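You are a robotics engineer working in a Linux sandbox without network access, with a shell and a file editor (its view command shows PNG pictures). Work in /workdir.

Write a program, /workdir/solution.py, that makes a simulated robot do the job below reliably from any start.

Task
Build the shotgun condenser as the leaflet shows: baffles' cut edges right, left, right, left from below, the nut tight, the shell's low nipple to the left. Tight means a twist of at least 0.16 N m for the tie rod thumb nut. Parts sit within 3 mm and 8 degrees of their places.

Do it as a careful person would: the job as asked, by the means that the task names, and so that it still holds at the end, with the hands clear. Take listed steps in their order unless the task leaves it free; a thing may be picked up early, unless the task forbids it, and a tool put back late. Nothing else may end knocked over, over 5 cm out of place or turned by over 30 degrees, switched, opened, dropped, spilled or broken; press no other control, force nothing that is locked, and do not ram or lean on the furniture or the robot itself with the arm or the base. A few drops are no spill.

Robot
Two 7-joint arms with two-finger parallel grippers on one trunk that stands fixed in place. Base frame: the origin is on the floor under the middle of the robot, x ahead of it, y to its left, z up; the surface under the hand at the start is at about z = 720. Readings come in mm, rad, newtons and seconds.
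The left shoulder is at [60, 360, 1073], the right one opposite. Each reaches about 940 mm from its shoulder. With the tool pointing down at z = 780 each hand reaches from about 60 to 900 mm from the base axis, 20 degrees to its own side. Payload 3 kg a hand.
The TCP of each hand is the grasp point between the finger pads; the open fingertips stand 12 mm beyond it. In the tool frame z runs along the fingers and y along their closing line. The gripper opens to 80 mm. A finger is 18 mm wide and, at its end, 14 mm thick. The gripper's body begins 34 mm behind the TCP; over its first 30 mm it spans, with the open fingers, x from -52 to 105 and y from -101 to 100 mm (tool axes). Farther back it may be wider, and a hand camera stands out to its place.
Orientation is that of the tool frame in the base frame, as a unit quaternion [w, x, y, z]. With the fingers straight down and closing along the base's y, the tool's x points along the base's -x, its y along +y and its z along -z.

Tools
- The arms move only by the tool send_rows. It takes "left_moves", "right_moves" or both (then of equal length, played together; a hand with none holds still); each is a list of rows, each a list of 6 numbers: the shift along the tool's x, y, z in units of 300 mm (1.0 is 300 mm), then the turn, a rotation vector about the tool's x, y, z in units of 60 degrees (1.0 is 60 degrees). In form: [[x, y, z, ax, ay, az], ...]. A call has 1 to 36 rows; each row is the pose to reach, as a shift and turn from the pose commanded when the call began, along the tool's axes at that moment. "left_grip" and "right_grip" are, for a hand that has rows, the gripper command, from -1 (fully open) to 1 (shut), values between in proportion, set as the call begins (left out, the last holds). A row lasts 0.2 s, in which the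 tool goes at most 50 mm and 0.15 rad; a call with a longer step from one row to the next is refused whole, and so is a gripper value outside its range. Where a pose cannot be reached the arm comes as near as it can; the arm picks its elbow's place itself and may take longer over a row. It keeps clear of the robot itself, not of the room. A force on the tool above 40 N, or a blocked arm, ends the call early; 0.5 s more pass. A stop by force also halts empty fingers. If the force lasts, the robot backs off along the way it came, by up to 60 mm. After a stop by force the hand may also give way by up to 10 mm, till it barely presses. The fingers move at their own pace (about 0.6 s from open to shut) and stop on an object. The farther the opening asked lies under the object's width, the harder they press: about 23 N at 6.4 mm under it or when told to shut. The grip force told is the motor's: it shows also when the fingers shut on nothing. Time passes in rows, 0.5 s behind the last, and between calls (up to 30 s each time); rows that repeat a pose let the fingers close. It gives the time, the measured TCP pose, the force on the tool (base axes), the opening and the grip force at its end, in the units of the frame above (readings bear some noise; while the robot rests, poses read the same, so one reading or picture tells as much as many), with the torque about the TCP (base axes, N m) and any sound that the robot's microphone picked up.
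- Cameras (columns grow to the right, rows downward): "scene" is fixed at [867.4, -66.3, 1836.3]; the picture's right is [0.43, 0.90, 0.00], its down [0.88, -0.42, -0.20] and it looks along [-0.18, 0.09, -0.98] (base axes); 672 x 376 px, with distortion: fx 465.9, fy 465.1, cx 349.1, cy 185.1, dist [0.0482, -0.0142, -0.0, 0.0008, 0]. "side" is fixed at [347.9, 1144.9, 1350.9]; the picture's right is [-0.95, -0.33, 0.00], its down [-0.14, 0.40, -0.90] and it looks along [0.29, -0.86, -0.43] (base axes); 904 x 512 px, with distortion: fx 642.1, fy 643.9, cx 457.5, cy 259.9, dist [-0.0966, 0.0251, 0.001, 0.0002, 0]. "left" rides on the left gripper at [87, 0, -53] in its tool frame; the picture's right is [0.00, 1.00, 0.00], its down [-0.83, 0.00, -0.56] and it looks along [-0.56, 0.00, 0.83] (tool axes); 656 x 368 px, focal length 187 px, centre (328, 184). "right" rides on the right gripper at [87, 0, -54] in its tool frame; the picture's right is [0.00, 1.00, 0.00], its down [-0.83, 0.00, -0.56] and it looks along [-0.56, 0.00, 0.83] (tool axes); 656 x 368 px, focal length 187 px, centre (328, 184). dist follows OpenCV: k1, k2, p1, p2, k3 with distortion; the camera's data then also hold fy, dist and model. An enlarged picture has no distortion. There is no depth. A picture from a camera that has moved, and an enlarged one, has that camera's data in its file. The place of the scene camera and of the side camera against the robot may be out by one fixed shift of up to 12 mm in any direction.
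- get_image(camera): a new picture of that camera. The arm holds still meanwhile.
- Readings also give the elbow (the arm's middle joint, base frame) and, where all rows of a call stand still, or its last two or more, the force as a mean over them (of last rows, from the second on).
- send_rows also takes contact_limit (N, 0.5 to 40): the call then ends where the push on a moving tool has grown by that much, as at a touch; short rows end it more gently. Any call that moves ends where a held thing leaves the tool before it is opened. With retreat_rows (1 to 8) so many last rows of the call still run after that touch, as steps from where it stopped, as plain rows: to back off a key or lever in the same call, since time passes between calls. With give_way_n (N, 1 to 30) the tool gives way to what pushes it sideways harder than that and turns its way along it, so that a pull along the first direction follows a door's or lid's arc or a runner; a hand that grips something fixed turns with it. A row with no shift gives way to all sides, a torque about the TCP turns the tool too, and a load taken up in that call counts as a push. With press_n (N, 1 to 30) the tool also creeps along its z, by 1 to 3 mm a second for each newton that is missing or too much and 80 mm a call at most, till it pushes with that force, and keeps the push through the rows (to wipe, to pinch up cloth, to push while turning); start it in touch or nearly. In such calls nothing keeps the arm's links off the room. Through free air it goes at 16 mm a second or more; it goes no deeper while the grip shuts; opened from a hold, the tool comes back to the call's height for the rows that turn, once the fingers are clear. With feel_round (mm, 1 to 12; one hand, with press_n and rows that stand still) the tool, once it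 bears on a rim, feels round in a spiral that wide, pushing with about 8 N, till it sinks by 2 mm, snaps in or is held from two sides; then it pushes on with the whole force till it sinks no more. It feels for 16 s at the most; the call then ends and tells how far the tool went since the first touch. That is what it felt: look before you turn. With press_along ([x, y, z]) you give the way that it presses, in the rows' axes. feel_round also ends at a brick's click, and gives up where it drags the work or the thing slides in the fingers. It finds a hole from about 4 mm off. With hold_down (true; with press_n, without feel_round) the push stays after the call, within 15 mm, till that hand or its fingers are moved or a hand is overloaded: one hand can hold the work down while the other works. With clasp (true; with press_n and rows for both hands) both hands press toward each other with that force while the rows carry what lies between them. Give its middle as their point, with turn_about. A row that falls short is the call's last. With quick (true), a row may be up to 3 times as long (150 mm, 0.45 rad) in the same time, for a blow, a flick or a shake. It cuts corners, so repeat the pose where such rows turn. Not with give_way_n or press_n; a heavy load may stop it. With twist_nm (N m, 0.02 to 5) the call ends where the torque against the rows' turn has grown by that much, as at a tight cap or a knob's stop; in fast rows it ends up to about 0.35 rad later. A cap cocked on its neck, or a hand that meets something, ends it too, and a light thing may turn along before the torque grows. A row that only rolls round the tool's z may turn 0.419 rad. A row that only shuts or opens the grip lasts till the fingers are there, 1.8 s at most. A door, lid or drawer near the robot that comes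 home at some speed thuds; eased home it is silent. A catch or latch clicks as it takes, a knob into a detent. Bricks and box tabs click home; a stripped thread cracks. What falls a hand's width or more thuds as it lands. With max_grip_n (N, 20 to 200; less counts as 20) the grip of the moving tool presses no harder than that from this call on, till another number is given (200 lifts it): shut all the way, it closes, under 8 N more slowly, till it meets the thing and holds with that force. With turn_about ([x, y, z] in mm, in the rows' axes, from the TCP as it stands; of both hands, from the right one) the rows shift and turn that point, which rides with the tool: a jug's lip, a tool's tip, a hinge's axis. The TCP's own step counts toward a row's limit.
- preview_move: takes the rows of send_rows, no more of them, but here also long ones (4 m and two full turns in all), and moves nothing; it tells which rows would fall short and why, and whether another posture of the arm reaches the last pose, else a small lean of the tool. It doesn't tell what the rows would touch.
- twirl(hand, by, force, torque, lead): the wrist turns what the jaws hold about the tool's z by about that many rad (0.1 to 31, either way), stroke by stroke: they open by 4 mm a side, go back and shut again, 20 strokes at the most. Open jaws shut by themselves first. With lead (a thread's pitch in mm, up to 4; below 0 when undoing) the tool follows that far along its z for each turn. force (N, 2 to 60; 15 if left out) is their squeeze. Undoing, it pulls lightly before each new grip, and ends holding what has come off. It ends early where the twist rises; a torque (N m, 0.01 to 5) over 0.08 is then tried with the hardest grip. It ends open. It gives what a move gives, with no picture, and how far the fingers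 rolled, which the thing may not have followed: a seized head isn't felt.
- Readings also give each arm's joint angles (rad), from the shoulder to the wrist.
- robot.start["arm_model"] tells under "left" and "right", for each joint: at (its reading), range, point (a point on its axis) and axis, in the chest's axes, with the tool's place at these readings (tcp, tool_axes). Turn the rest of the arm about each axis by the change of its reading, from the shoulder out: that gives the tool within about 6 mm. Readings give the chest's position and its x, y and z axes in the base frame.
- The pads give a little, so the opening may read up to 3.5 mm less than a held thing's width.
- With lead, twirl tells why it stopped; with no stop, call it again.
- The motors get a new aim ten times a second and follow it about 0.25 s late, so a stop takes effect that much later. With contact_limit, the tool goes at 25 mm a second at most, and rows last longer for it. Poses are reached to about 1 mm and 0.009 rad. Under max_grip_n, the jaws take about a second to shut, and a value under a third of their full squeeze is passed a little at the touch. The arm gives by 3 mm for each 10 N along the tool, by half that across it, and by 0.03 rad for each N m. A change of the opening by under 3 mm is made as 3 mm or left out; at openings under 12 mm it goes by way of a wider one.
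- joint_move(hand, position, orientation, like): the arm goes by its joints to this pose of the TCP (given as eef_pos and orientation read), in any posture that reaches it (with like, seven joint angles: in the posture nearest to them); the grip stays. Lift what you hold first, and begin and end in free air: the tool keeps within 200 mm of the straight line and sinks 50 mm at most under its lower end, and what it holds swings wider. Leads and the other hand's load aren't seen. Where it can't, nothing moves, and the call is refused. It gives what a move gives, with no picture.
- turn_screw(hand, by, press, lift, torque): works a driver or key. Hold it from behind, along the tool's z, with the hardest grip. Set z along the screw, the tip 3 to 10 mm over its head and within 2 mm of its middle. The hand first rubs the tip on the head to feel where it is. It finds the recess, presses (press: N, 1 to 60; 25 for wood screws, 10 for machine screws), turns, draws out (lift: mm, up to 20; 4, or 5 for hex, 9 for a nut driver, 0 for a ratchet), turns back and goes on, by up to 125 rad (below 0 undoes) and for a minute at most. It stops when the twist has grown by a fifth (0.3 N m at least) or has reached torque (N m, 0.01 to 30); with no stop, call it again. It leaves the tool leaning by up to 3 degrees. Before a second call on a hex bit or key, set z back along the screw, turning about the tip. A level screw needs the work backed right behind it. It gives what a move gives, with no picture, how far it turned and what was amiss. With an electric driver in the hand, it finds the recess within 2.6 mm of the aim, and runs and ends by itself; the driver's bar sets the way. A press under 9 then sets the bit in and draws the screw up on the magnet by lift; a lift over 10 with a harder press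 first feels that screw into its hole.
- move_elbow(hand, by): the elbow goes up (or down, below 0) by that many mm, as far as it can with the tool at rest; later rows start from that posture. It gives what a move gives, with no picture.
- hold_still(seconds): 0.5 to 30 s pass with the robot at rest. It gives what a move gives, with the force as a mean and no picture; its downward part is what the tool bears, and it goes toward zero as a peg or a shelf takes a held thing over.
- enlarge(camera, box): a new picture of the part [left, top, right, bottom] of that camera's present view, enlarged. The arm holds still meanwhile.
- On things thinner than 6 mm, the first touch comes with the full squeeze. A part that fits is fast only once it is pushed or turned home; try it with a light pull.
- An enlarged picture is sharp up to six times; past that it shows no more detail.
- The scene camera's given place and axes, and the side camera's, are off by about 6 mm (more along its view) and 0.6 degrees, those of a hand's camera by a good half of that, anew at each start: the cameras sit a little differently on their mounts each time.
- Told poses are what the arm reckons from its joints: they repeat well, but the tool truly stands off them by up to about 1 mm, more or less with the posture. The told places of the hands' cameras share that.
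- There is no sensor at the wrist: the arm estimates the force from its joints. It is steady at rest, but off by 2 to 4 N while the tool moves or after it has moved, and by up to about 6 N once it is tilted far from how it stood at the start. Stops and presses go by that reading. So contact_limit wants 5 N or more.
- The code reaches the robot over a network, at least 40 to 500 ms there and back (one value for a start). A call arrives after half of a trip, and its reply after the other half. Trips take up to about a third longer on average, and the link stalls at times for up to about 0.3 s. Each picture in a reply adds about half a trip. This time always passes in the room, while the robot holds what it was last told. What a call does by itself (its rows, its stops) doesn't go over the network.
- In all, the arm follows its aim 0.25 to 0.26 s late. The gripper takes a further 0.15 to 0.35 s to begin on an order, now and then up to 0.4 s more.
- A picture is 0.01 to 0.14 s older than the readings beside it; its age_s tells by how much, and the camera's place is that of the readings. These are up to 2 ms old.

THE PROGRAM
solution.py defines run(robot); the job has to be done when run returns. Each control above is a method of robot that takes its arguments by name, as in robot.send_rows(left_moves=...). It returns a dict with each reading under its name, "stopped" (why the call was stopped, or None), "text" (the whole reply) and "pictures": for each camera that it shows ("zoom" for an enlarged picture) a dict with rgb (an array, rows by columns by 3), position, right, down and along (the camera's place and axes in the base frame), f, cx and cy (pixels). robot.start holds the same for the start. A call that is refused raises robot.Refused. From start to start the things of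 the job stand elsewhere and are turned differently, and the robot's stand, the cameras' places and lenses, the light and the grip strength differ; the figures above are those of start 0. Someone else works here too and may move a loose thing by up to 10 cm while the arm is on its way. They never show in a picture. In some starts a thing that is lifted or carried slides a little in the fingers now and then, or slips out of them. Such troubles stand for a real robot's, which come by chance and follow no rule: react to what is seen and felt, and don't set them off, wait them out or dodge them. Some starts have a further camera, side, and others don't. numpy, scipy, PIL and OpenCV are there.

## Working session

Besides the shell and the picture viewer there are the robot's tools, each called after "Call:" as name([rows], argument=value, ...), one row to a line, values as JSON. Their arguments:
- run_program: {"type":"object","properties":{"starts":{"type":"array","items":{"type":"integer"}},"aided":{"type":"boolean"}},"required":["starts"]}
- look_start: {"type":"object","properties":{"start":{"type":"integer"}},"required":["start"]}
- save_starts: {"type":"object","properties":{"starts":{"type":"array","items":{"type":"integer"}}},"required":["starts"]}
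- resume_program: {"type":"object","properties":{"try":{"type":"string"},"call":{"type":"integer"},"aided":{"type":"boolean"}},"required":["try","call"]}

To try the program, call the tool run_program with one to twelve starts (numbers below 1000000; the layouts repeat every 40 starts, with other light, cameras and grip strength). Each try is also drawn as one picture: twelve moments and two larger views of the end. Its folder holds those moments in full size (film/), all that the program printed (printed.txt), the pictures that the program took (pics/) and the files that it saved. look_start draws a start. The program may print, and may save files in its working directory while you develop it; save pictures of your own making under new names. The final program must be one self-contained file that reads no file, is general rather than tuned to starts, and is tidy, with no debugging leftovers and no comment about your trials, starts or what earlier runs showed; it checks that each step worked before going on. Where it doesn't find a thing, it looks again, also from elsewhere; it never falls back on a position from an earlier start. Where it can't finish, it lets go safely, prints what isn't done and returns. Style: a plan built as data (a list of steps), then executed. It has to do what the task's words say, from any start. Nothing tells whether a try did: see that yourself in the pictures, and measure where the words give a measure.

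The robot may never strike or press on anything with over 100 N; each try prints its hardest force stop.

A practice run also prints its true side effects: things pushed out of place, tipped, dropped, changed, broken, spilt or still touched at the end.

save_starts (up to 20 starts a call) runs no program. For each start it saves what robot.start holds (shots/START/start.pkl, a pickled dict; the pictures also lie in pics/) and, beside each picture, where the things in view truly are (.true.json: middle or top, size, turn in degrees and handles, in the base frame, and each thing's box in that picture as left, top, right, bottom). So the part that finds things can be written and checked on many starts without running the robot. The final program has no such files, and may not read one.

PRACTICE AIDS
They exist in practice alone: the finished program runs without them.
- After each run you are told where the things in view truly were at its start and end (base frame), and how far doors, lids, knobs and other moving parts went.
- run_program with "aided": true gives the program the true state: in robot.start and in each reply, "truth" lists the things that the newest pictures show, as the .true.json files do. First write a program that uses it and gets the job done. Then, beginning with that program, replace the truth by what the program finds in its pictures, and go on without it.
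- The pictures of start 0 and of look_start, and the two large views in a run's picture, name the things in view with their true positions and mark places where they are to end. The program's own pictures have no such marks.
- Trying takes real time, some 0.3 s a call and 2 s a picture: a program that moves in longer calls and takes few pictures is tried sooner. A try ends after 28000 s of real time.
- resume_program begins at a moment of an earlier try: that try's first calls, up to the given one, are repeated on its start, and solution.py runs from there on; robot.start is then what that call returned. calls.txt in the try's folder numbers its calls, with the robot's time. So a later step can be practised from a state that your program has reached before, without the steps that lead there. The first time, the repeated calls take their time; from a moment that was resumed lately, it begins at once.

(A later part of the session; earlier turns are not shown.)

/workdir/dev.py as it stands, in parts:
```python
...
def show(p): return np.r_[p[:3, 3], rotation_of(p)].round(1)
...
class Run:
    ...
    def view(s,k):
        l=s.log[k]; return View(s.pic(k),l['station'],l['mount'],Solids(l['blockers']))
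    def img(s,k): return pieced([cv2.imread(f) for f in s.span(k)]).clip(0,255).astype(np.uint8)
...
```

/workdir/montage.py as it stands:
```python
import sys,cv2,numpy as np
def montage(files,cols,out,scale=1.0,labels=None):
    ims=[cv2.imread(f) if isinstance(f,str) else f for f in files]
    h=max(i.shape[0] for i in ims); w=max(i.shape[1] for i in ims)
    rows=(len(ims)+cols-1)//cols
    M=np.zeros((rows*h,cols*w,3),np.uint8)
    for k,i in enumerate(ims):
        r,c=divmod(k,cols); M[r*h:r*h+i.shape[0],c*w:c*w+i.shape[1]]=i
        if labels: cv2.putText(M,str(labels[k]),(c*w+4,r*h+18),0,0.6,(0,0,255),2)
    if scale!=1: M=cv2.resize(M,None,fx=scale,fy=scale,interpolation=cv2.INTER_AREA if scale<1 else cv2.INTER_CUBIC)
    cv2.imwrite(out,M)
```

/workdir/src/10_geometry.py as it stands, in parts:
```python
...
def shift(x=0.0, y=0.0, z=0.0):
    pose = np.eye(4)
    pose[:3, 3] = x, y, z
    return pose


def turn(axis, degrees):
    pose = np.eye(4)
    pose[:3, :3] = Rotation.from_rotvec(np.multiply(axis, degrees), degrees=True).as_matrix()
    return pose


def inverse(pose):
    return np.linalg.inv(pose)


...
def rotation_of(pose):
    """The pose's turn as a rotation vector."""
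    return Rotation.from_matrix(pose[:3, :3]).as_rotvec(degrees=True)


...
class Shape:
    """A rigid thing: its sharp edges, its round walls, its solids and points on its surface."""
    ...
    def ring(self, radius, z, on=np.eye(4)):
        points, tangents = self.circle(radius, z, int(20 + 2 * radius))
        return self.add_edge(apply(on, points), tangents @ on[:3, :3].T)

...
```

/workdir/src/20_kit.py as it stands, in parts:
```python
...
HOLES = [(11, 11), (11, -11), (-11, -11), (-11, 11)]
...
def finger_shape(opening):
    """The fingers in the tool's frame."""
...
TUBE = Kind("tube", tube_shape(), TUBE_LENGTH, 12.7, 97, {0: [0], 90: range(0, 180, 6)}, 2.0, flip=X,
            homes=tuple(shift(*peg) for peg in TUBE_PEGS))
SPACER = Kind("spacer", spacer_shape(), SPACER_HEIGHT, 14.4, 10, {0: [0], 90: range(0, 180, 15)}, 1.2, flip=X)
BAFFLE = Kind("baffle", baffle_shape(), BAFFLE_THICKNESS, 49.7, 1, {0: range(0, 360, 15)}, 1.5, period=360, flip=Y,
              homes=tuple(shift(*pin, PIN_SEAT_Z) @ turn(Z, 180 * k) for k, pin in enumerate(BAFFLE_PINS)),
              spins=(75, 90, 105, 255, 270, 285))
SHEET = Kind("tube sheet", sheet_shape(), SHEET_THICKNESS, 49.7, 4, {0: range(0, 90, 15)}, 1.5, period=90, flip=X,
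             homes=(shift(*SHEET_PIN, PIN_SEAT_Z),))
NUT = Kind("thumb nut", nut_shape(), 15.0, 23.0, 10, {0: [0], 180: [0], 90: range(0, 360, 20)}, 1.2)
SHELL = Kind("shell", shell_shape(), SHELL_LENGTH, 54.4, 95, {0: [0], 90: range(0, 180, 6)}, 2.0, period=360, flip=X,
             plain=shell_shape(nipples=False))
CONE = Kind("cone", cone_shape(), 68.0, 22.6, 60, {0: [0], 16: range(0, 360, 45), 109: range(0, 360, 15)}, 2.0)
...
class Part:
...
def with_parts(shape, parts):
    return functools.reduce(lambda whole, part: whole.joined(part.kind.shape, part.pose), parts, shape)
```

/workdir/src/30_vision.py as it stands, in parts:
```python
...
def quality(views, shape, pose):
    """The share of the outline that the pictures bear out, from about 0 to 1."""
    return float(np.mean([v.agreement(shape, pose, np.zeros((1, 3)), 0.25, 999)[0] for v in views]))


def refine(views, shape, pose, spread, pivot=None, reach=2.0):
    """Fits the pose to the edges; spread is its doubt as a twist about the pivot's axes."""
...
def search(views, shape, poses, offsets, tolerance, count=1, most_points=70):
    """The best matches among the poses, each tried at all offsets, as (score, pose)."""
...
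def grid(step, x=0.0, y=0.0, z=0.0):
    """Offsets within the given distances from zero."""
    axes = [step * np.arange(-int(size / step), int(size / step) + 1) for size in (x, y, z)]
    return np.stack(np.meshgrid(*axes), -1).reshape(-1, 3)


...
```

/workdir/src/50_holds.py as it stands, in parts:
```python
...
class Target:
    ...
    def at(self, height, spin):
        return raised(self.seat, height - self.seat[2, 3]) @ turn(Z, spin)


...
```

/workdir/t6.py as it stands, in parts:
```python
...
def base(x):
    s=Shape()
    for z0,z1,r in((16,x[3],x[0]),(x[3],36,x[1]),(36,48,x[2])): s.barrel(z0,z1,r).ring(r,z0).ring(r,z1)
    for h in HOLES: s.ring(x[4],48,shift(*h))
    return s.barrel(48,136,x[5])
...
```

View /workdir/v/a.png

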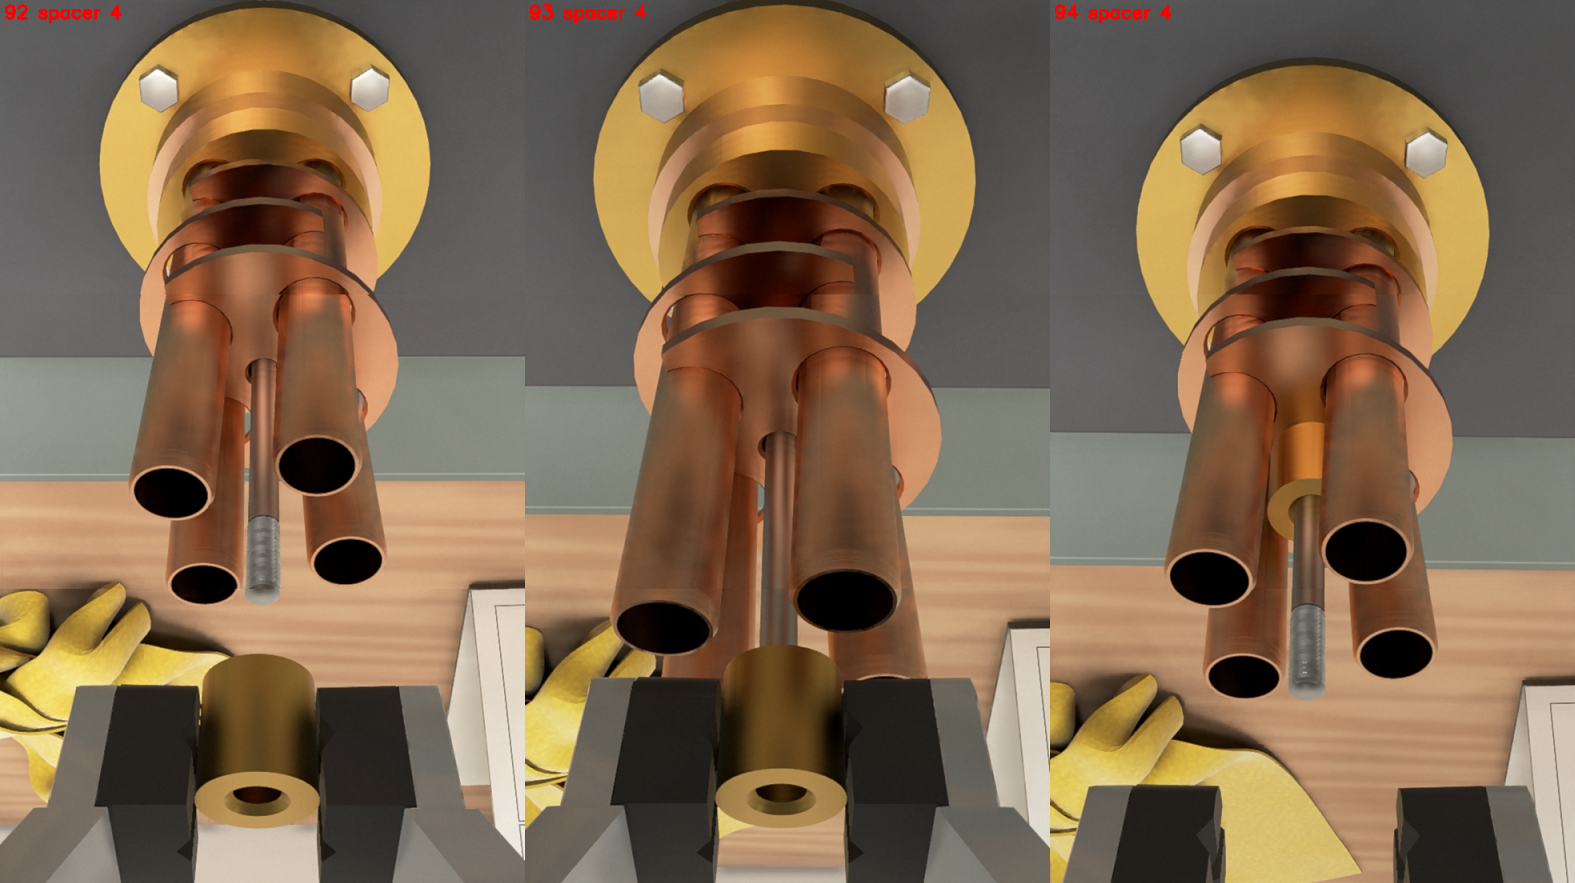

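```bash
cd /workdir; cat > t8.py <<'E'
from dev import *
from multiprocessing import Pool
def tops_shape():
    s=Shape()
    for h in HOLES: s.ring(5.85,0,shift(*h)).ring(5.35,0,shift(*h))
    return s
TOPS=tops_shape()
def tw(r,k):
    v=r.view(k); e=r.log[k]['extra']; base=e['assembly']
    h=[Part(KINDS[e['held'][0]],e['held'][1])] if 'held' in e else []
    v.blockers=with_parts(Shape(),h).solids+finger_shape(round(r.log[k]['gap'])).solids.at(r.log[k]['pose'])
    ps=[base@shift(z=139)@turn(Z,a) for a in np.arange(-16,16.1,1.5)]
    p=search([v],TOPS,ps,grid(0.5,2.5,2.5),0.5,most_points=999)[0][1]
    p=refine([v],TOPS,p,(1,1,0.05,0,0,2),reach=0.8)
    d=inverse(base)@p
    return rotation_of(d)[2], quality([v],TOPS,p)
KINDS={k.name:k for k in (TUBE,SPACER,BAFFLE,SHEET,NUT,SHELL,CONE)}
def one(s):
    r=Run(s); out=[s+':']; last=''
    for k,l in enumerate(r.log):
        if 'assembly' in l['extra'] and l['tag'].split()[0] in ('spacer','baffle','thumb') or l['tag']=='tube sheet' and 'assembly' in l['extra']:
            a,q=tw(r,k)
            t=l['tag'][0]+l['tag'][7:8]
            if t!=last: out.append('|'+t); last=t
            out.append('%.0f'%a if q>0.3 else '.')
    return ' '.join(out)
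if __name__=='__main__':
    for l in Pool(2).imap(one,sys.argv[1:]): print(l)
E
time python3 t8.py 23 4 10 1 0 21 5 runs/011_start3 runs/011_start2
```

```text
23: |s1 -0 -1 1 |b1 1 -1 -0 -0 |s2 -0 1 -1 -0 |b2 -1 1 0 0 -0 |s3 -0 -0 0 |b3 0 -0 -0 -0 |s4 14 14 14 |b4 14 15 . 12 13 . 8 9 . 6 6 . 4 4
4: |s1 0 1 1 |b1 -0 -0 -0 1 -0 |s2 -0 0 -0 |b2 -0 -0 -0 0 -1 |s3 7 8 9 |b3 6 6 4 . 5 1 1 1 |s4 0 0 0 |b4 0 -0 1 0 2 0 2 1 1
10: |s1 0 0 0 |b1 -0 0 -1 0 -0 |s2 -0 -0 -0 -0 |b2 -0 -0 1 -0 -0 |s3 0 -0 -0 |b3 0 0 -0 -0 0 |s4 0 -0 0 |b4 -0 -0 0 0 0 0 -0 -0 -0 0 -0 0 -0 0 |s5 -0 0 -0 0 |te -0 -0 -0 -0 |tu -0 -0 -1
1: |s1 -0 -0 -0 |b1 -1 -0 -1 -1 -0 -0 |s2 -0 -0 1 |b2 -0 -0 -0 -0 -1 -0 -0 |s3 0 -0 -0 |b3 -0 -0 -0 -0 -0 -0 -0 -0 |s4 -0 -0 -0 |b4 -0 -0 -0 -0 -0 -0 |s5 -0 -0 -0 1 -0 |te -0 -0 -0 0 0 |tu -0 -0 -1
0: |s1 0 1 1 0 |b1 1 1 -1 0 0 |s2 -1 0 1 |b2 -0 1 -1 0 0 |s3 0 0 1 |b3 0 0 -1 0 0 |s4 -0 0 1 1 |b4 -0 0 -1 -0 0 |s5 0 0 1 0 |te 0 1 0 0
21: |s1 -0 0 -1 |b1 -0 -0 -1 0 -0 |s2 -0 -0 0 -0 |b2 -0 -0 -1 -0 -1 -1 -0 -1 -0 -1 -0 -1
5: |s1 0 0 -0 0 |b1 0 0 -0 -0 -0 |s2 -0 1 -0 |b2 1 0 0 -0 0 0 0 -0 0 0 0
runs/011_start3: |s1 1 1 0 1 |b1 1 2 1 1 |s2 1 1 1 0 1 |b2 1 1 1 1 |s3 1 0 1 |b3 1 2 0 1 |s4 1 1 1 1 0 1 |b4 1 1 1 0 |s5 1 0 1 |te 0 0 0 1 |tu 0 1 0 -1
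runs/011_start2: |s1 -1 -1 -0 -1 |b1 -1 -1 0 -0 |s2 -1 -0 -0 |b2 -0 -1 -0 -0 |s3 -0 -0 0 -1 |b3 -1 -1 -0 -0 |s4 -0 -0 0 -0 |b4 -1 -1 -0 -0 |s5 -0 -0 0 -0 |te -0 -0 1 -1 |tu -1 -0 0 -1 -0
real	0m19.482s
user	0m34.885s
sys	0m2.526s
```

```bash
cd /workdir; f(){ grep -v -e TILES -e ' base ' -e wall runs/012_start$1/notes.txt | awk -v a=$2 -v b=$3 '$1>=a && $1<=b' | cut -c1-200; }; grep -A4 "STEP spacer 3" runs/012_start4/notes.txt | cut -c1-200; for s in 0 1 4 5 6 7 10 21 23; do grep -A2 "STEP spacer" runs/012_start$s/notes.txt | grep choose | awk -v s=$s '{print s, $7,$8,$9,"pick",$14,$15,$16}'; done | awk '{x=substr($2,2); if (x*x+$3*$3<190*190) print}'; sed -n 270,280p runs/012_start23/calls.txt | cut -c1-250
```

```text
 298.8 c255 p87 STEP spacer 3
 298.8 c255 p87 wall 734.35 cpu 76.02
 298.8 c255 p87 choose 8.83 left [-91.9 -20.5 0.0 -0.0 0.0 -0.0] pick [-0.00 -0.00 -0.00] hold [0.0 0.0 17.0 0.0 180.0 0.0] drop [-0.00 -0.00 0.00] 140.5 True 26.4
 305.9 c257 p88 confirm spacer 0.85 [-91.9 -20.5 0.0 -0.0 0.0 -0.0] -> [-91.8 -19.4 -0.2 0.0 -0.0 -0.0]
 309.8 c259 p88 gap 14.2 21.3
0 [-14.3 176.5 0.0 pick [-90.00 -0.00 0.00]
0 [-94.1 73.6 0.0 pick [-30.00 0.00 -0.00]
1 [-72.2 114.4 0.0 pick [-30.00 0.00 0.00]
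4 [-39.3 176.7 0.0 pick [-45.00 0.00 -0.00]
4 [-91.9 -20.5 0.0 pick [-0.00 -0.00 -0.00]
5 [-41.1 173.0 0.0 pick [-30.00 0.00 0.00]
6 [-90.7 43.9 0.0 pick [-30.00 0.00 0.00]
10 [-87.4 64.5 0.0 pick [-30.00 0.00 -0.00]
10 [-97.3 -24.2 -0.0 pick [-15.00 0.00 -0.00]
23 [-95.5 119.7 0.0 pick [-15.00 8.00 -0.00]
23 [-101.4 76.8 0.0 pick [-30.00 8.00 -0.00]
270 370.3 s send_rows
271 370.5 s enlarge
272 370.7 s enlarge
273 371.0 s enlarge
274 377.9 s send_rows
275 378.1 s enlarge
276 380.9 s send_rows
277 382.1 s send_rows
278 385.8 s send_rows
279 386.0 s enlarge
280 386.2 s enlarge
```

```bash
cd /workdir; f(){ grep -v -e TILES -e ' base ' -e wall runs/012_start$1/notes.txt | awk -v a=$2 -v b=$3 '$1>=a && $1<=b' | cut -c1-190; }; echo == 1; f 1 108 148; echo ...; f 1 390 440; echo ...; f 1 497 520
```

```text
== 1
 120.3 c86 p50 confirm tube 0.85 [79.4 360.4 -0.0 -0.0 -0.0 -0.0] -> [78.9 360.9 -0.2 -0.0 -0.0 0.0]
 124.6 c88 p50 gap 12.0 20.0
 129.1 c92 p51 fits 0.89[0.3 0.9 0.2 0.7 -0.2 -0.0] 0.89[0.4 0.9 0.2 0.7 -0.3 -0.0] 0.92[0.4 0.9 0.2 0.7 -0.3 -2.9]
 129.1 c92 p51 miss [-1.37 0.06 109.89] [-0.40 0.81 0.00]
 132.2 c96 p52 fits 0.78[0.1 0.0 -0.1 -0.1 -0.1 -0.0] 0.78[0.1 0.0 -0.1 -0.1 -0.1 -0.0] 0.86[3.2 0.1 -1.9 0.6 1.8 -1.7]
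 132.2 c96 p52 replan [-45.00 1.55 1.29] [11.0 -11.0 33.5 0.0 0.0 -43.3] True
 136.6 c100 p53 fits 0.83[-2.1 -0.1 1.2 -0.7 -1.5 -0.2] 0.91[-3.1 -0.1 1.8 -0.7 -1.8 0.6] 0.91[-3.1 -0.1 1.8 -0.7 -1.8 0.8]
 136.6 c100 p53 replan [-60.00 -0.28 0.58] [11.0 -11.0 33.5 0.0 0.0 -58.9] True
 139.9 c104 p54 fits 0.90[0.0 0.0 -0.0 -0.0 0.0 -0.0] 0.90[0.0 0.0 -0.0 -0.0 0.0 -0.0] 0.90[-0.0 0.0 -0.0 -0.0 0.0 0.0]
 139.9 c104 p54 miss [-0.74 0.48 110.39] [0.11 0.04 -0.21]
 143.1 c108 p55 fits 0.80[0.1 -0.0 0.0 -0.1 -0.0 -0.0] 0.80[0.1 -0.0 0.0 -0.1 -0.0 -0.0] 0.81[0.0 -0.0 0.0 -0.1 -0.0 0.2]
 143.1 c108 p55 miss [-0.18 0.27 0.13] [0.13 -0.05 0.14]
 147.3 c109 p55 lowered 2.2 [1.7, 0.9, 3.6]
 147.3 c112 p56 fits 0.38[-0.0 0.0 -0.0 0.0 0.0 0.0] 0.37[0.1 0.0 -0.1 0.1 0.0 0.0] 0.39[-1.1 0.0 0.7 0.1 -0.5 -0.1]
 147.3 c115 p57 fits 0.36[-0.0 -0.0 0.0 0.0 0.0 0.0] 0.36[-0.0 -0.0 0.0 0.0 0.1 0.0] 0.39[-3.8 -0.0 2.2 0.0 -1.6 0.0]
 147.3 c115 p57 MISHAP the part is not to be seen in the fingers
...
 390.4 c324 p107 seat 0.87[-0.1 0.1 -0.3 -0.3 -0.8 -0.0] 0.87[-0.0 0.1 -0.5 -0.3 -0.7 -0.0]
 390.4 c324 p107 STEP baffle 3, cut edge right
 390.4 c324 p107 choose 5.69 left [-0.6 375.1 12.1 0.0 0.0 -179.9] pick [-89.88 -0.00 0.00] hold [0.0 0.0 5.0 127.3 -127.3 -0.0] drop [-90.00 -0.00 0.00] 125.0 True 61.7
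 395.9 c326 p108 confirm baffle 0.85 [-0.6 375.1 12.1 0.0 0.0 -179.9] -> [-0.7 375.0 11.9 0.0 0.0 -179.9]
 401.8 c328 p108 STOP send_rows stopped in row 1 (left hand): the force on the tool passed its limit a
 401.8 c328 p108 MISHAP stopped in row 1 (left hand): the force on the tool passed its limit at 40 N (the readings are from after the stop); the commanded pose is now the measured one
 404.0 c329 p108 choose 5.7 left [-0.7 375.0 11.9 0.0 0.0 -179.9] pick [-89.94 -0.00 0.00] hold [0.0 0.0 5.0 127.3 -127.3 -0.0] drop [-90.00 -0.00 0.00] 125.0 True 61.7
 405.5 c331 p109 confirm baffle 0.09 [-0.7 375.0 11.9 0.0 0.0 -179.9] -> [-4.2 361.8 0.0 0.0 0.0 -177.5]
 405.5 c331 p109 MISHAP the baffle is no longer where it was
 411.6 c334 p110 confirm baffle 0.09 [0.0 375.0 12.0 0.0 0.0 180.0] -> [-3.1 372.0 6.0 -0.0 0.0 -178.7]
 411.6 c336 p112 leads baffle [0] [(0.62, [2, 390, 1]), (0.59, [2, 390, 1])]
 411.6 c337 p113 confirm baffle 0.85 [1.5 389.7 0.0 0.0 -0.0 -176.0] -> [-0.3 388.5 10.6 0.6 -42.5 -171.0]
 411.6 c337 p113 choose 6.23 left [-0.5 295.1 12.0 0.0 -0.0 0.2] pick [90.19 0.00 -0.00] hold [0.0 0.0 5.0 127.3 -127.3 -0.0] drop [-90.00 -0.00 0.00] 125.0 True 61.7
 422.6 c339 p114 confirm baffle 0.96 [-0.5 295.1 12.0 0.0 -0.0 0.2] -> [-1.0 295.2 12.1 0.0 -0.0 0.1]
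 428.9 c341 p114 gap 48.8 19.8
 437.1 c346 p115 fits 0.69[0.6 1.0 0.7 -0.0 -0.1 0.4] 0.69[0.6 1.0 0.7 -0.0 -0.1 0.4] 0.76[-7.8 0.1 -9.3 -0.1 24.6 0.1]
 437.1 c346 p115 replan [-89.89 24.63 -0.11] [0.0 0.0 130.0 0.0 0.0 180.0] True
 439.9 c350 p116 fits -0.04[-0.1 -0.2 -0.1 -0.3 -0.0 1.6] -0.11[0.1 -0.7 -0.2 -0.2 0.0 2.0] 0.74[8.3 0.9 10.0 0.2 -24.8 0.3]
 439.9 c350 p116 replan [-89.57 -0.14 0.01] [0.0 0.0 125.0 0.0 0.0 180.0] True
...
 497.5 c397 p127 STOP send_rows stopped in row 6 (left hand): the held thing left the tool; the comman
 497.5 c397 p127 MISHAP stopped in row 6 (left hand): the held thing left the tool; the commanded pose is now the measured one
 504.2 c401 p128 confirm baffle 0.09 [0.0 295.0 12.0 0.0 0.0 -0.0] -> [-2.2 297.4 16.0 0.0 -0.0 -4.2]
 504.2 c402 p129 confirm baffle 0.22 [0.0 375.0 12.0 0.0 0.0 180.0] -> [-2.4 370.9 6.0 0.0 0.0 -175.8]
 504.2 c404 p131 leads baffle [0] [(0.92, [-3, 392, 1]), (0.85, [-3, 393, 1]), (0.57, [-4, 394, 1])]
 504.2 c405 p132 confirm baffle 0.97 [-3.4 392.5 0.0 0.0 -0.0 -174.0] -> [-4.8 392.0 8.8 6.5 -30.3 -172.9]
 504.2 c405 p132 choose 28.92 left [-4.8 392.0 8.8 6.5 -30.3 -172.9] pick [95.02 -20.03 -3.43] hold [0.0 3.0 10.5 127.3 127.3 0.0] drop [-90.00 -0.00 0.00] 125.0 True 61.7
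 518.1 c407 p133 confirm baffle 0.8 [-4.8 392.0 8.8 6.5 -30.3 -172.9] -> [-5.2 392.1 8.5 6.5 -30.3 -172.8]
```

```bash
cd /workdir; python3 - <<'E'
from dev import *
r=Run('1')
ims=[r.img(k) for k in (108,109,113,132)]
montage(ims,2,'v/a.png',labels=['108','109','113','132'])
for k in (108,109): print(show(r.log[k]['pose']), r.log[k]['gap'])
E
sed -n 325,333p runs/012_start1/calls.txt
```

```text
[  -1.7  376.9   64.1 -126.6 -127.7    0. ] 62.0
[  -1.3  375.8   61.9 -127.  -127.4    0.3] 61.6
325 395.9 s send_rows
326 396.1 s enlarge
327 400.6 s send_rows
328 401.8 s send_rows
329 404.0 s send_rows
330 405.5 s send_rows
331 405.6 s enlarge
332 408.1 s send_rows
333 411.6 s send_rows
```

View /workdir/v/a.png

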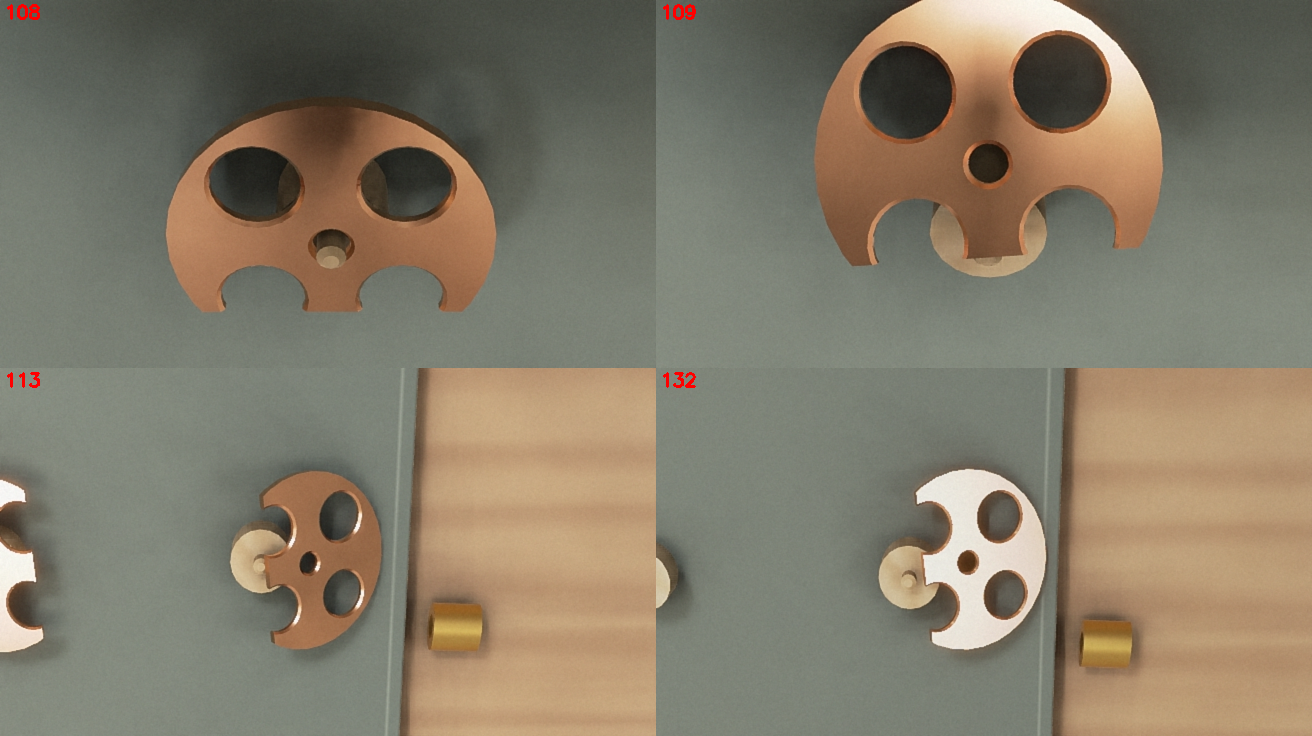

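```bash
cd /workdir; f(){ grep -v -e TILES -e ' base ' -e wall -e NUT runs/012_start$1/notes.txt | awk -v a=$2 -v b=$3 '$1>=a && $1<=b' | cut -c1-${4:-190}; }; echo == 0; grep -A40 "STEP thumb" runs/012_start0/notes.txt | cut -c1-190 | head -30; echo == 17;  grep -v -e TILES -e ' base ' -e wall runs/012_start17/notes.txt | grep -A22 "STEP spacer 1" | cut -c1-190
```

```text
== 0
 426.2 c367 p113 STEP thumb nut
 426.2 c367 p113 wall 1034.01 cpu 76.87
 426.2 c367 p113 choose 7.46 right [-150.5 -310.1 0.3 -3.0 -0.7 -0.1] pick [-0.14 0.74 -2.96] hold [0.0 0.0 17.0 0.0 180.0 0.0] drop [30.00 -0.00 0.00] 144.5 True 35.0
 431.1 c369 p114 confirm thumb nut 0.79 [-150.5 -310.1 0.3 -3.0 -0.7 -0.1] -> [-152.6 -309.8 0.0 -3.0 -0.7 -2.5]
 431.1 c369 p114 choose 7.36 right [-152.6 -309.8 0.0 -3.0 -0.7 -2.5] pick [-2.53 0.74 -2.96] hold [0.0 0.0 17.0 0.0 180.0 0.0] drop [30.00 -0.00 0.00] 144.5 True 35.0
 435.3 c371 p114 gap 21.8 22.9
 437.6 c372 p114 STOP send_rows stopped in row 9 (right hand): the held thing left the tool; the comma
 437.6 c372 p114 MISHAP stopped in row 9 (right hand): the held thing left the tool; the commanded pose is now the measured one
 441.5 c377 p116 leads thumb nut [0] [(0.86, [-203, -299, -5]), (0.86, [-203, -299, -4]), (0.86, [-203, -299, -5]), (0.86, [-203, -299, -5]), (0.53, [-66, -198, 19]), (0.52, [-66, -198, 19])
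 441.5 c378 p117 confirm thumb nut 0.74 [-203.3 -298.7 -12.0 0.0 0.0 0.0] -> [-202.3 -298.3 -12.0 0.0 0.0 -0.0]
 441.5 c378 p117 choose 5.12 right [-202.3 -298.3 -12.0 0.0 0.0 -0.0] pick [-0.00 -0.00 0.00] hold [0.0 0.0 17.0 0.0 180.0 0.0] drop [30.00 -0.00 0.00] 144.5 True 35.0
 446.2 c380 p118 confirm thumb nut 0.42 [-202.3 -298.3 -12.0 0.0 0.0 -0.0] -> [-205.5 -297.9 -12.1 -0.0 0.0 -0.0]
 446.2 c380 p118 MISHAP the thumb nut is no longer where it was
 450.4 c384 p120 leads thumb nut [0] [(0.91, [-204, -299, -5]), (0.91, [-204, -299, -5]), (0.91, [-204, -299, -5]), (0.85, [-204, -299, -5]), (0.84, [-204, -299, -5]), (0.55, [-207, -299, -4
 450.4 c385 p121 confirm thumb nut 0.79 [-203.9 -299.0 -12.0 -0.0 -0.0 0.0] -> [-203.8 -298.8 -12.1 -0.0 -0.0 -0.0]
 450.4 c385 p121 choose 5.12 right [-203.8 -298.8 -12.1 -0.0 -0.0 -0.0] pick [-0.00 0.00 -0.00] hold [0.0 0.0 17.0 0.0 180.0 0.0] drop [30.00 -0.00 0.00] 144.5 True 35.0
 454.9 c387 p122 confirm thumb nut 0.39 [-203.8 -298.8 -12.1 -0.0 -0.0 -0.0] -> [-206.6 -297.5 -12.2 0.0 -0.0 0.0]
 454.9 c387 p122 MISHAP the thumb nut is no longer where it was
 458.7 c391 p124 leads thumb nut [0] [(0.91, [-204, -299, -5]), (0.91, [-204, -299, -5]), (0.91, [-204, -299, -5]), (0.88, [-204, -299, -5]), (0.57, [-60, -191, 8]), (0.57, [-59, -191, 7]), 
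 458.7 c392 p125 confirm thumb nut 0.79 [-203.9 -298.8 -12.0 0.0 -0.0 -0.0] -> [-203.7 -298.6 -12.1 -0.0 -0.0 -0.0]
 458.7 c392 p125 choose 5.12 right [-203.7 -298.6 -12.1 -0.0 -0.0 -0.0] pick [-0.00 0.00 -0.00] hold [0.0 0.0 17.0 0.0 180.0 0.0] drop [30.00 -0.00 0.00] 144.5 True 35.0
 463.3 c394 p126 confirm thumb nut 0.39 [-203.7 -298.6 -12.1 -0.0 -0.0 -0.0] -> [-207.0 -297.6 -12.1 -0.0 -0.0 0.0]
 463.3 c394 p126 MISHAP the thumb nut is no longer where it was
 467.1 c398 p128 leads thumb nut [0] [(0.89, [-204, -299, -5]), (0.89, [-204, -299, -5]), (0.87, [-204, -299, -5]), (0.54, [-59, -191, 8]), (0.49, [-207, -299, -4]), (0.41, [-67, -197, 19]),
 467.1 c399 p129 confirm thumb nut 0.81 [-204.0 -299.1 -12.0 -0.0 -0.0 -0.0] -> [-203.8 -298.8 -12.1 -0.0 -0.0 0.0]
 467.1 c399 p129 choose 5.12 right [-203.8 -298.8 -12.1 -0.0 -0.0 0.0] pick [0.00 0.00 -0.00] hold [0.0 0.0 17.0 0.0 180.0 0.0] drop [30.00 -0.00 0.00] 144.5 True 35.0
 471.7 c401 p130 confirm thumb nut 0.39 [-203.8 -298.8 -12.1 -0.0 -0.0 0.0] -> [-206.6 -297.3 -12.2 0.0 -0.0 0.0]
 471.7 c401 p130 MISHAP the thumb nut is no longer where it was
== 17
 205.9 c183 p69 STEP spacer 1
 205.9 c183 p69 choose -9.98 left [-47.1 150.9 0.0 0.0 0.0 -0.0] pick [-15.00 -0.00 0.00] hold [0.0 0.0 17.0 23.5 178.5 0.0] drop [0.00 -0.00 0.00] 140.5 True 26.4
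 211.6 c185 p70 confirm spacer 0.03 [-47.1 150.9 0.0 0.0 0.0 -0.0] -> [-44.9 148.3 0.0 0.0 0.0 -0.0]
 211.6 c185 p70 MISHAP the spacer is no longer where it was
 215.2 c189 p72 leads spacer [0] [(0.98, [-101, 214, 8]), (0.91, [-40, 241, 8]), (0.8, [-13, 225, 13]), (0.7, [-13, 125, 13]), (0.69, [9, 125, 13]), (0.68, [11, 225, 7]), (0.64, [11, 283, 7]
 215.2 c190 p73 confirm spacer 0.91 [-40.0 240.7 0.0 0.0 -0.0 -0.0] -> [-40.0 240.8 0.0 0.0 -0.0 -0.0]
 215.2 c190 p73 choose -9.81 left [-40.0 240.8 0.0 0.0 -0.0 -0.0] pick [-0.00 0.00 0.00] hold [0.0 0.0 17.0 0.0 180.0 0.0] drop [0.00 -0.00 0.00] 140.5 True 26.4
 221.6 c192 p74 confirm spacer 0.91 [-40.0 240.8 0.0 0.0 -0.0 -0.0] -> [-40.4 241.7 0.0 0.0 -0.0 0.0]
 225.4 c194 p74 gap 13.8 38.2
 229.0 c198 p75 fits 0.93[-0.7 0.6 0.0 -0.3 -0.5 0.0] 0.93[-0.7 0.6 0.1 -0.3 -0.6 0.0] 0.93[-0.7 0.6 0.1 -0.3 -0.6 0.6]
 229.0 c198 p75 miss [0.91 1.53 8.30] [0.18 -0.16 0.25]
 230.8 c202 p76 fits 0.93[0.0 0.0 0.0 -0.0 -0.0 -0.0] 0.93[0.0 0.0 0.0 -0.0 -0.0 -0.0] 0.93[-0.0 0.0 0.0 -0.0 -0.0 -0.0]
 230.8 c202 p76 miss [0.05 -0.76 0.70] [0.07 -0.23 -0.24]
 234.0 c203 p76 lowered 0.0 [0.5, -0.9, -0.2]
 234.0 c206 p77 fits 0.87[-0.0 -0.0 -0.0 0.1 -0.0 0.0] 0.87[-0.0 -0.0 -0.0 0.1 -0.0 0.0] 0.87[-0.0 -0.0 -0.0 0.1 -0.0 0.1]
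 234.0 c206 p77 before release [0.03 -0.64 -0.25] [-0.37 -0.10 0.25]
 237.6 c211 p78 seat 0.81[0.2 0.3 0.6 -0.2 -0.3 0.0] 0.81[0.2 0.3 0.6 -0.2 -0.3 0.0]
 237.6 c211 p78 STEP baffle 1, cut edge right
 237.6 c211 p78 choose 5.93 left [1.0 214.7 12.1 0.0 0.0 -180.0] pick [-89.96 -0.00 0.00] hold [0.0 0.0 5.0 127.3 -127.3 -0.0] drop [-90.00 -0.00 0.00] 125.0 True 61.7
 243.0 c213 p79 confirm baffle 0.82 [1.0 214.7 12.1 0.0 0.0 -180.0] -> [0.1 215.6 12.0 -0.0 0.0 -179.9]
 249.1 c215 p79 gap 48.6 37.8
 252.4 c219 p80 fits 0.72[-0.2 0.6 1.0 -0.3 0.0 0.0] 0.72[-0.2 0.6 1.0 -0.3 0.0 0.0] 0.72[-0.2 0.6 1.0 -0.3 0.0 0.0]
 252.4 c219 p80 replan [-90.00 0.02 -0.27] [0.0 0.0 125.0 0.0 0.0 180.0] True
```

```bash
cd /workdir; f(){ grep -v -e TILES -e ' base ' -e wall -e NUT runs/012_start$1/notes.txt | awk -v a=$2 -v b=$3 '$1>=a && $1<=b' | cut -c1-${4:-190}; }; echo == 1; f 1 873 960 170;  echo == 10; f 10 841 900 170
```

```text
== 1
 873.3 c557 p158 seat 0.70[-0.1 -0.1 -0.2 0.0 -0.4 -0.0] 0.70[-0.1 -0.1 -0.2 0.0 -0.4 -0.0]
 873.3 c557 p158 STEP shell
 873.3 c557 p158 choose 65.22 right [188.9 -225.9 15.0 -21.7 87.9 -18.4] pick [-177.87 -45.00 0.00] hold [-2.6 1.2 97.8 30.1 132.2 -12.5] drop [45.00 45.00 0.00] -2.5 Fal
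 881.7 c559 p159 confirm shell 0.73 [188.9 -225.9 15.0 -21.7 87.9 -18.4] -> [187.2 -227.1 15.7 -21.3 88.0 -18.8]
 881.7 c559 p159 choose 65.2 right [187.2 -227.1 15.7 -21.7 87.9 -19.3] pick [-178.40 -45.00 -0.00] hold [-2.5 1.2 97.8 30.7 132.1 -12.7] drop [45.00 45.00 0.00] -2.5 Fal
 888.9 c561 p159 gap 54.0 20.6
 896.5 c563 p160 fits 0.02[-0.0 0.1 0.0 0.1 -0.1 -0.8] 0.09[-2.3 0.4 2.2 0.0 1.3 -0.8] 0.43[-0.4 -0.9 10.7 0.1 -9.2 0.1]
 896.5 c563 p160 replan [45.00 35.76 0.01] [-125.0 120.0 -2.5 0.0 0.0 71.0] False
 898.8 c565 p161 fits 0.43[-0.1 -0.0 -0.0 0.0 -0.1 -0.0] 0.45[-0.7 0.0 -2.3 -0.0 0.8 0.5] 0.50[-3.7 -0.4 -1.9 0.0 4.4 1.7]
 898.8 c565 p161 replan [45.00 40.19 -1.04] [-125.0 120.0 -2.5 0.0 0.0 69.6] False
 900.5 c567 p162 fits 0.49[-0.0 -0.1 -0.1 -0.0 -0.0 0.1] 0.57[2.6 1.0 -4.5 0.0 -2.6 -0.8] 0.57[2.8 0.9 -4.5 0.0 -2.8 -0.7]
 900.5 c567 p162 replan [45.00 37.55 -0.52] [-125.0 120.0 -2.5 0.0 0.0 70.2] False
 902.4 c569 p163 fits 0.59[-0.0 0.1 -0.0 0.0 0.0 -0.1] 0.61[1.4 0.8 -2.0 0.0 -1.3 -0.8] 0.62[1.5 0.7 -2.0 0.0 -1.4 -0.8]
 902.4 c569 p163 miss [0.59 -0.57 161.00] [-0.08 -0.05 0.14]
 905.1 c571 p164 fits 0.54[0.1 0.0 -0.3 0.0 -0.0 -0.1] 0.56[2.3 0.7 -1.4 0.0 -2.2 -0.9] 0.73[0.9 0.5 -3.0 0.0 -0.9 -0.4]
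 905.1 c571 p164 replan [45.00 36.65 -0.22] [-125.0 120.0 -2.5 0.0 0.0 70.6] False
 907.4 c573 p165 fits 0.65[0.2 0.2 0.7 0.0 -0.2 -0.4] 0.63[0.6 0.2 1.0 0.0 -0.6 -0.4] 0.63[0.4 0.3 1.3 0.0 -0.4 -0.5]
 907.4 c573 p165 miss [-0.22 1.70 160.20] [0.02 -0.49 0.06]
 910.1 c575 p166 fits 0.73[-0.3 -0.2 -0.6 -0.0 0.2 0.3] 0.73[-0.3 -0.2 -0.6 -0.0 0.2 0.4] 0.73[-0.3 -0.2 -0.5 -0.1 0.2 0.3]
 910.1 c575 p166 miss [-0.28 -1.80 0.94] [-0.13 0.40 -0.26]
 911.9 c576 p166 MISHAP the part does not keep still over its place
 915.9 c580 p167 fits 0.64[0.2 0.2 0.7 0.0 -0.1 -0.4] 0.61[0.6 0.2 1.0 0.0 -0.6 -0.4] 0.56[-0.9 -0.6 3.4 0.0 0.8 0.5]
 915.9 c580 p167 miss [1.09 0.67 159.94] [-0.03 -0.41 0.42]
 918.6 c582 p168 fits 0.72[-0.3 -0.1 -0.6 -0.0 0.1 0.2] 0.71[-0.2 -0.2 -0.7 -0.0 0.0 0.3] 0.71[-0.3 -0.2 -0.6 -0.1 0.1 0.2]
 918.6 c582 p168 miss [-1.46 -0.35 1.29] [0.09 0.49 -0.28]
 920.4 c584 p169 fits 0.69[0.1 -0.0 0.0 -0.0 0.1 0.1] 0.69[0.1 -0.0 0.0 -0.0 0.1 0.1] 0.69[0.1 -0.0 0.1 -0.0 0.2 0.1]
 920.4 c584 p169 miss [-0.09 -0.59 -0.37] [-0.08 -0.09 0.13]
 922.7 c585 p169 lowered 2.01 [0.7, -0.5, 2.8]
 922.7 c586 p170 fits 0.76[-0.2 0.0 -0.0 0.0 -0.2 -0.1] 0.76[-0.2 0.0 -0.1 0.0 -0.4 -0.1] 0.41[-1.1 0.2 -3.2 -0.0 -7.5 -1.0]
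 922.7 c586 p170 before release [0.71 0.22 -0.38] [0.04 -0.24 0.26]
 926.8 c588 p170 choose 11.49 right [-125.0 120.0 0.0 0.0 0.0 70.8] pick [55.85 -0.00 0.00] hold [0.0 0.0 99.0 23.5 178.5 0.0] drop [-15.00 -0.00 0.00] 33.5 True 66.4
 933.0 c590 p171 confirm shell 0.77 [-125.0 120.0 0.0 0.0 0.0 70.8] -> [-125.6 119.7 -0.5 -0.0 -0.0 70.8]
 938.8 c592 p171 gap 54.4 20.2
 943.3 c596 p172 fits 0.89[0.1 0.3 -0.1 0.0 0.1 -0.0] 0.89[0.1 0.3 -0.1 0.0 0.1 -0.0] 0.89[0.1 0.3 -0.1 0.0 0.1 -0.1]
 943.3 c596 p172 miss [-0.98 0.95 17.67] [-0.05 0.14 0.09]
 945.8 c600 p173 fits 0.87[0.1 0.0 -0.0 -0.0 0.0 0.0] 0.88[0.0 0.0 -0.0 -0.0 0.0 0.0] 0.87[0.0 0.0 -0.0 -0.0 0.0 -0.0]
 945.8 c600 p173 miss [-0.10 0.13 0.64] [-0.05 0.14 -0.05]
== 10
 841.5 c501 p135 seat 0.77[0.2 0.2 -0.6 0.0 0.0 0.3] 0.77[0.2 0.2 -0.6 0.0 0.0 0.3]
 841.5 c501 p135 STEP cone
 841.5 c501 p135 choose 4.11 right [54.5 -401.0 -0.0 0.0 -0.0 0.0] pick [-15.00 0.00 0.00] hold [0.0 0.0 64.0 23.5 178.5 0.0] drop [30.00 -0.00 0.00] 120.8 True 34.6
 848.2 c503 p136 confirm cone 0.78 [54.5 -401.0 -0.0 0.0 -0.0 0.0] -> [54.3 -401.6 -0.2 0.0 -0.0 0.0]
 852.6 c505 p136 gap 22.4 23.2
 857.2 c509 p137 fits 0.83[-0.2 0.5 0.6 -0.1 0.0 0.0] 0.83[-0.2 0.5 0.6 -0.1 0.0 -0.0] 0.83[-0.2 0.5 0.6 -0.1 0.0 -0.4]
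 857.2 c509 p137 miss [0.03 0.57 10.83] [0.14 -0.11 -0.03]
 860.0 c513 p138 fits 0.84[-0.0 -0.0 0.0 0.0 0.0 -0.0] 0.84[-0.0 -0.0 0.0 0.0 0.0 -0.0] 0.84[-0.0 -0.0 0.0 0.0 0.0 -0.0]
 860.0 c513 p138 miss [-0.10 -0.86 0.33] [0.11 -0.12 0.07]
 865.2 c514 p138 STOP send_rows stopped in row 14 (right hand): the force on the tool changed by as mu
 865.2 c514 p138 lowered 17.95 [-0.2, 1.7, -1.1]
 865.2 c517 p139 fits 0.86[0.0 0.0 -0.2 -0.5 1.8 -0.0] 0.86[0.0 0.0 -0.2 -0.5 1.8 0.0] 0.86[0.0 0.0 -0.2 -0.5 1.8 0.4]
 865.2 c517 p139 before release [-0.14 -0.30 15.40] [-0.35 1.71 -0.00]
 865.2 c517 p139 MISHAP the part has not gone on
 870.7 c523 p140 fits 0.81[-0.0 0.0 0.0 0.0 -0.1 -0.0] 0.81[-0.0 0.0 0.0 0.0 -0.1 -0.0] 0.81[-0.0 0.0 0.0 0.0 -0.1 -0.0]
 870.7 c523 p140 miss [-1.57 -0.75 10.65] [-0.24 0.22 0.10]
 873.5 c527 p141 fits 0.86[0.0 -0.0 -0.0 0.0 0.0 -0.0] 0.86[0.0 -0.0 -0.0 0.0 0.0 -0.0] 0.86[0.0 -0.0 -0.0 0.0 0.0 -0.0]
 873.5 c527 p141 miss [0.15 0.32 -0.61] [0.11 -0.09 0.10]
 879.7 c528 p141 lowered 2.44 [-1.2, 1.7, 8.1]
 879.7 c531 p142 fits 0.86[-0.0 0.0 -0.0 -0.0 0.0 -0.0] 0.86[-0.0 0.0 -0.0 -0.0 0.0 0.0] 0.86[-0.0 0.0 -0.0 -0.0 0.0 0.0]
 879.7 c531 p142 before release [-0.29 -0.05 0.01] [0.12 -0.01 -0.48]
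 885.0 c536 p143 seat 0.82[-0.4 0.0 -0.2 0.0 -0.1 0.0] 0.82[-0.4 0.0 -0.2 0.0 -0.1 -0.0]
```

```bash
cd /workdir; grep -v -e TILES -e ' base ' -e wall runs/012_start17/notes.txt | grep -A8 "STEP spacer 2" | cut -c1-190; grep -v -e TILES -e ' base ' -e wall runs/012_start21/notes.txt | grep -A8 "STEP spacer 2" | cut -c1-190; python3 - <<'E'
from dev import *
r=Run('0'); q=Run('17'); w=Run('21')
ks=[k for k,l in enumerate(q.log) if l['tag']=='spacer 2'][:2]
ims=[r.img(k) for k in (114,117,118)]+[q.img(k) for k in ks]+[w.img(73)]
montage(ims,3,'v/a.png',labels=['114','117','118']+[str(k) for k in ks]+['21:73'])
E
```

```text
 264.6 c236 p84 STEP spacer 2
 264.6 c236 p84 choose 5.09 left [70.7 461.6 -12.0 -0.0 -0.0 -0.0] pick [15.00 0.00 -0.00] hold [0.0 0.0 17.0 23.5 -178.5 -0.0] drop [0.00 -0.00 0.00] 140.5 True 26.4
 272.3 c238 p85 confirm spacer 0.83 [70.7 461.6 -12.0 -0.0 -0.0 -0.0] -> [69.8 461.6 -11.7 -0.0 -0.0 0.0]
 274.9 c239 p85 STOP send_rows stopped in row 3 (left hand): the force on the tool changed by as much
 274.9 c239 p85 MISHAP the fingers met something on their way down
 277.1 c240 p85 choose 5.09 left [69.8 461.6 -11.7 -0.0 -0.0 0.0] pick [15.00 0.00 -0.00] hold [0.0 0.0 17.0 23.5 -178.5 -0.0] drop [0.00 -0.00 0.00] 140.5 True 26.4
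 279.7 c242 p86 confirm spacer 0.84 [69.8 461.6 -11.7 -0.0 -0.0 0.0] -> [69.9 461.8 -11.7 0.0 -0.0 0.0]
 282.2 c243 p86 STOP send_rows stopped in row 2 (left hand): the force on the tool changed by as much
 282.2 c243 p86 MISHAP the fingers met something on their way down
 256.2 c187 p72 STEP spacer 2
 256.2 c187 p72 choose 5.38 left [17.5 447.1 -12.0 -0.0 -0.0 -0.0] pick [-0.00 0.00 -0.00] hold [0.0 0.0 17.0 0.0 180.0 0.0] drop [0.00 -0.00 0.00] 140.5 True 26.4
 264.7 c189 p73 confirm spacer 0.85 [17.5 447.1 -12.0 -0.0 -0.0 -0.0] -> [17.0 447.9 -11.0 0.0 -0.0 0.0]
 267.8 c190 p73 STOP send_rows stopped in row 3 (left hand): the force on the tool changed by as much
 267.8 c190 p73 MISHAP the fingers met something on their way down
 270.1 c191 p73 choose 3.21 left [17.0 447.9 -11.0 0.0 -0.0 0.0] pick [0.00 0.00 0.00] hold [0.0 0.0 14.0 0.0 180.0 0.0] drop [0.00 -0.00 0.00] 140.5 True 26.4
 272.9 c193 p74 confirm spacer 0.85 [17.0 447.9 -11.0 0.0 -0.0 0.0] -> [16.6 447.8 -10.9 0.0 -0.0 -0.0]
 277.2 c195 p74 gap 14.6 36.3
 281.8 c199 p75 fits 0.85[1.1 0.7 -0.2 0.1 -0.2 -0.0] 0.86[1.2 0.7 -0.3 0.2 -0.2 -0.0] 0.43[-11.3 -0.3 12.8 -0.5 39.3 1.2]
```

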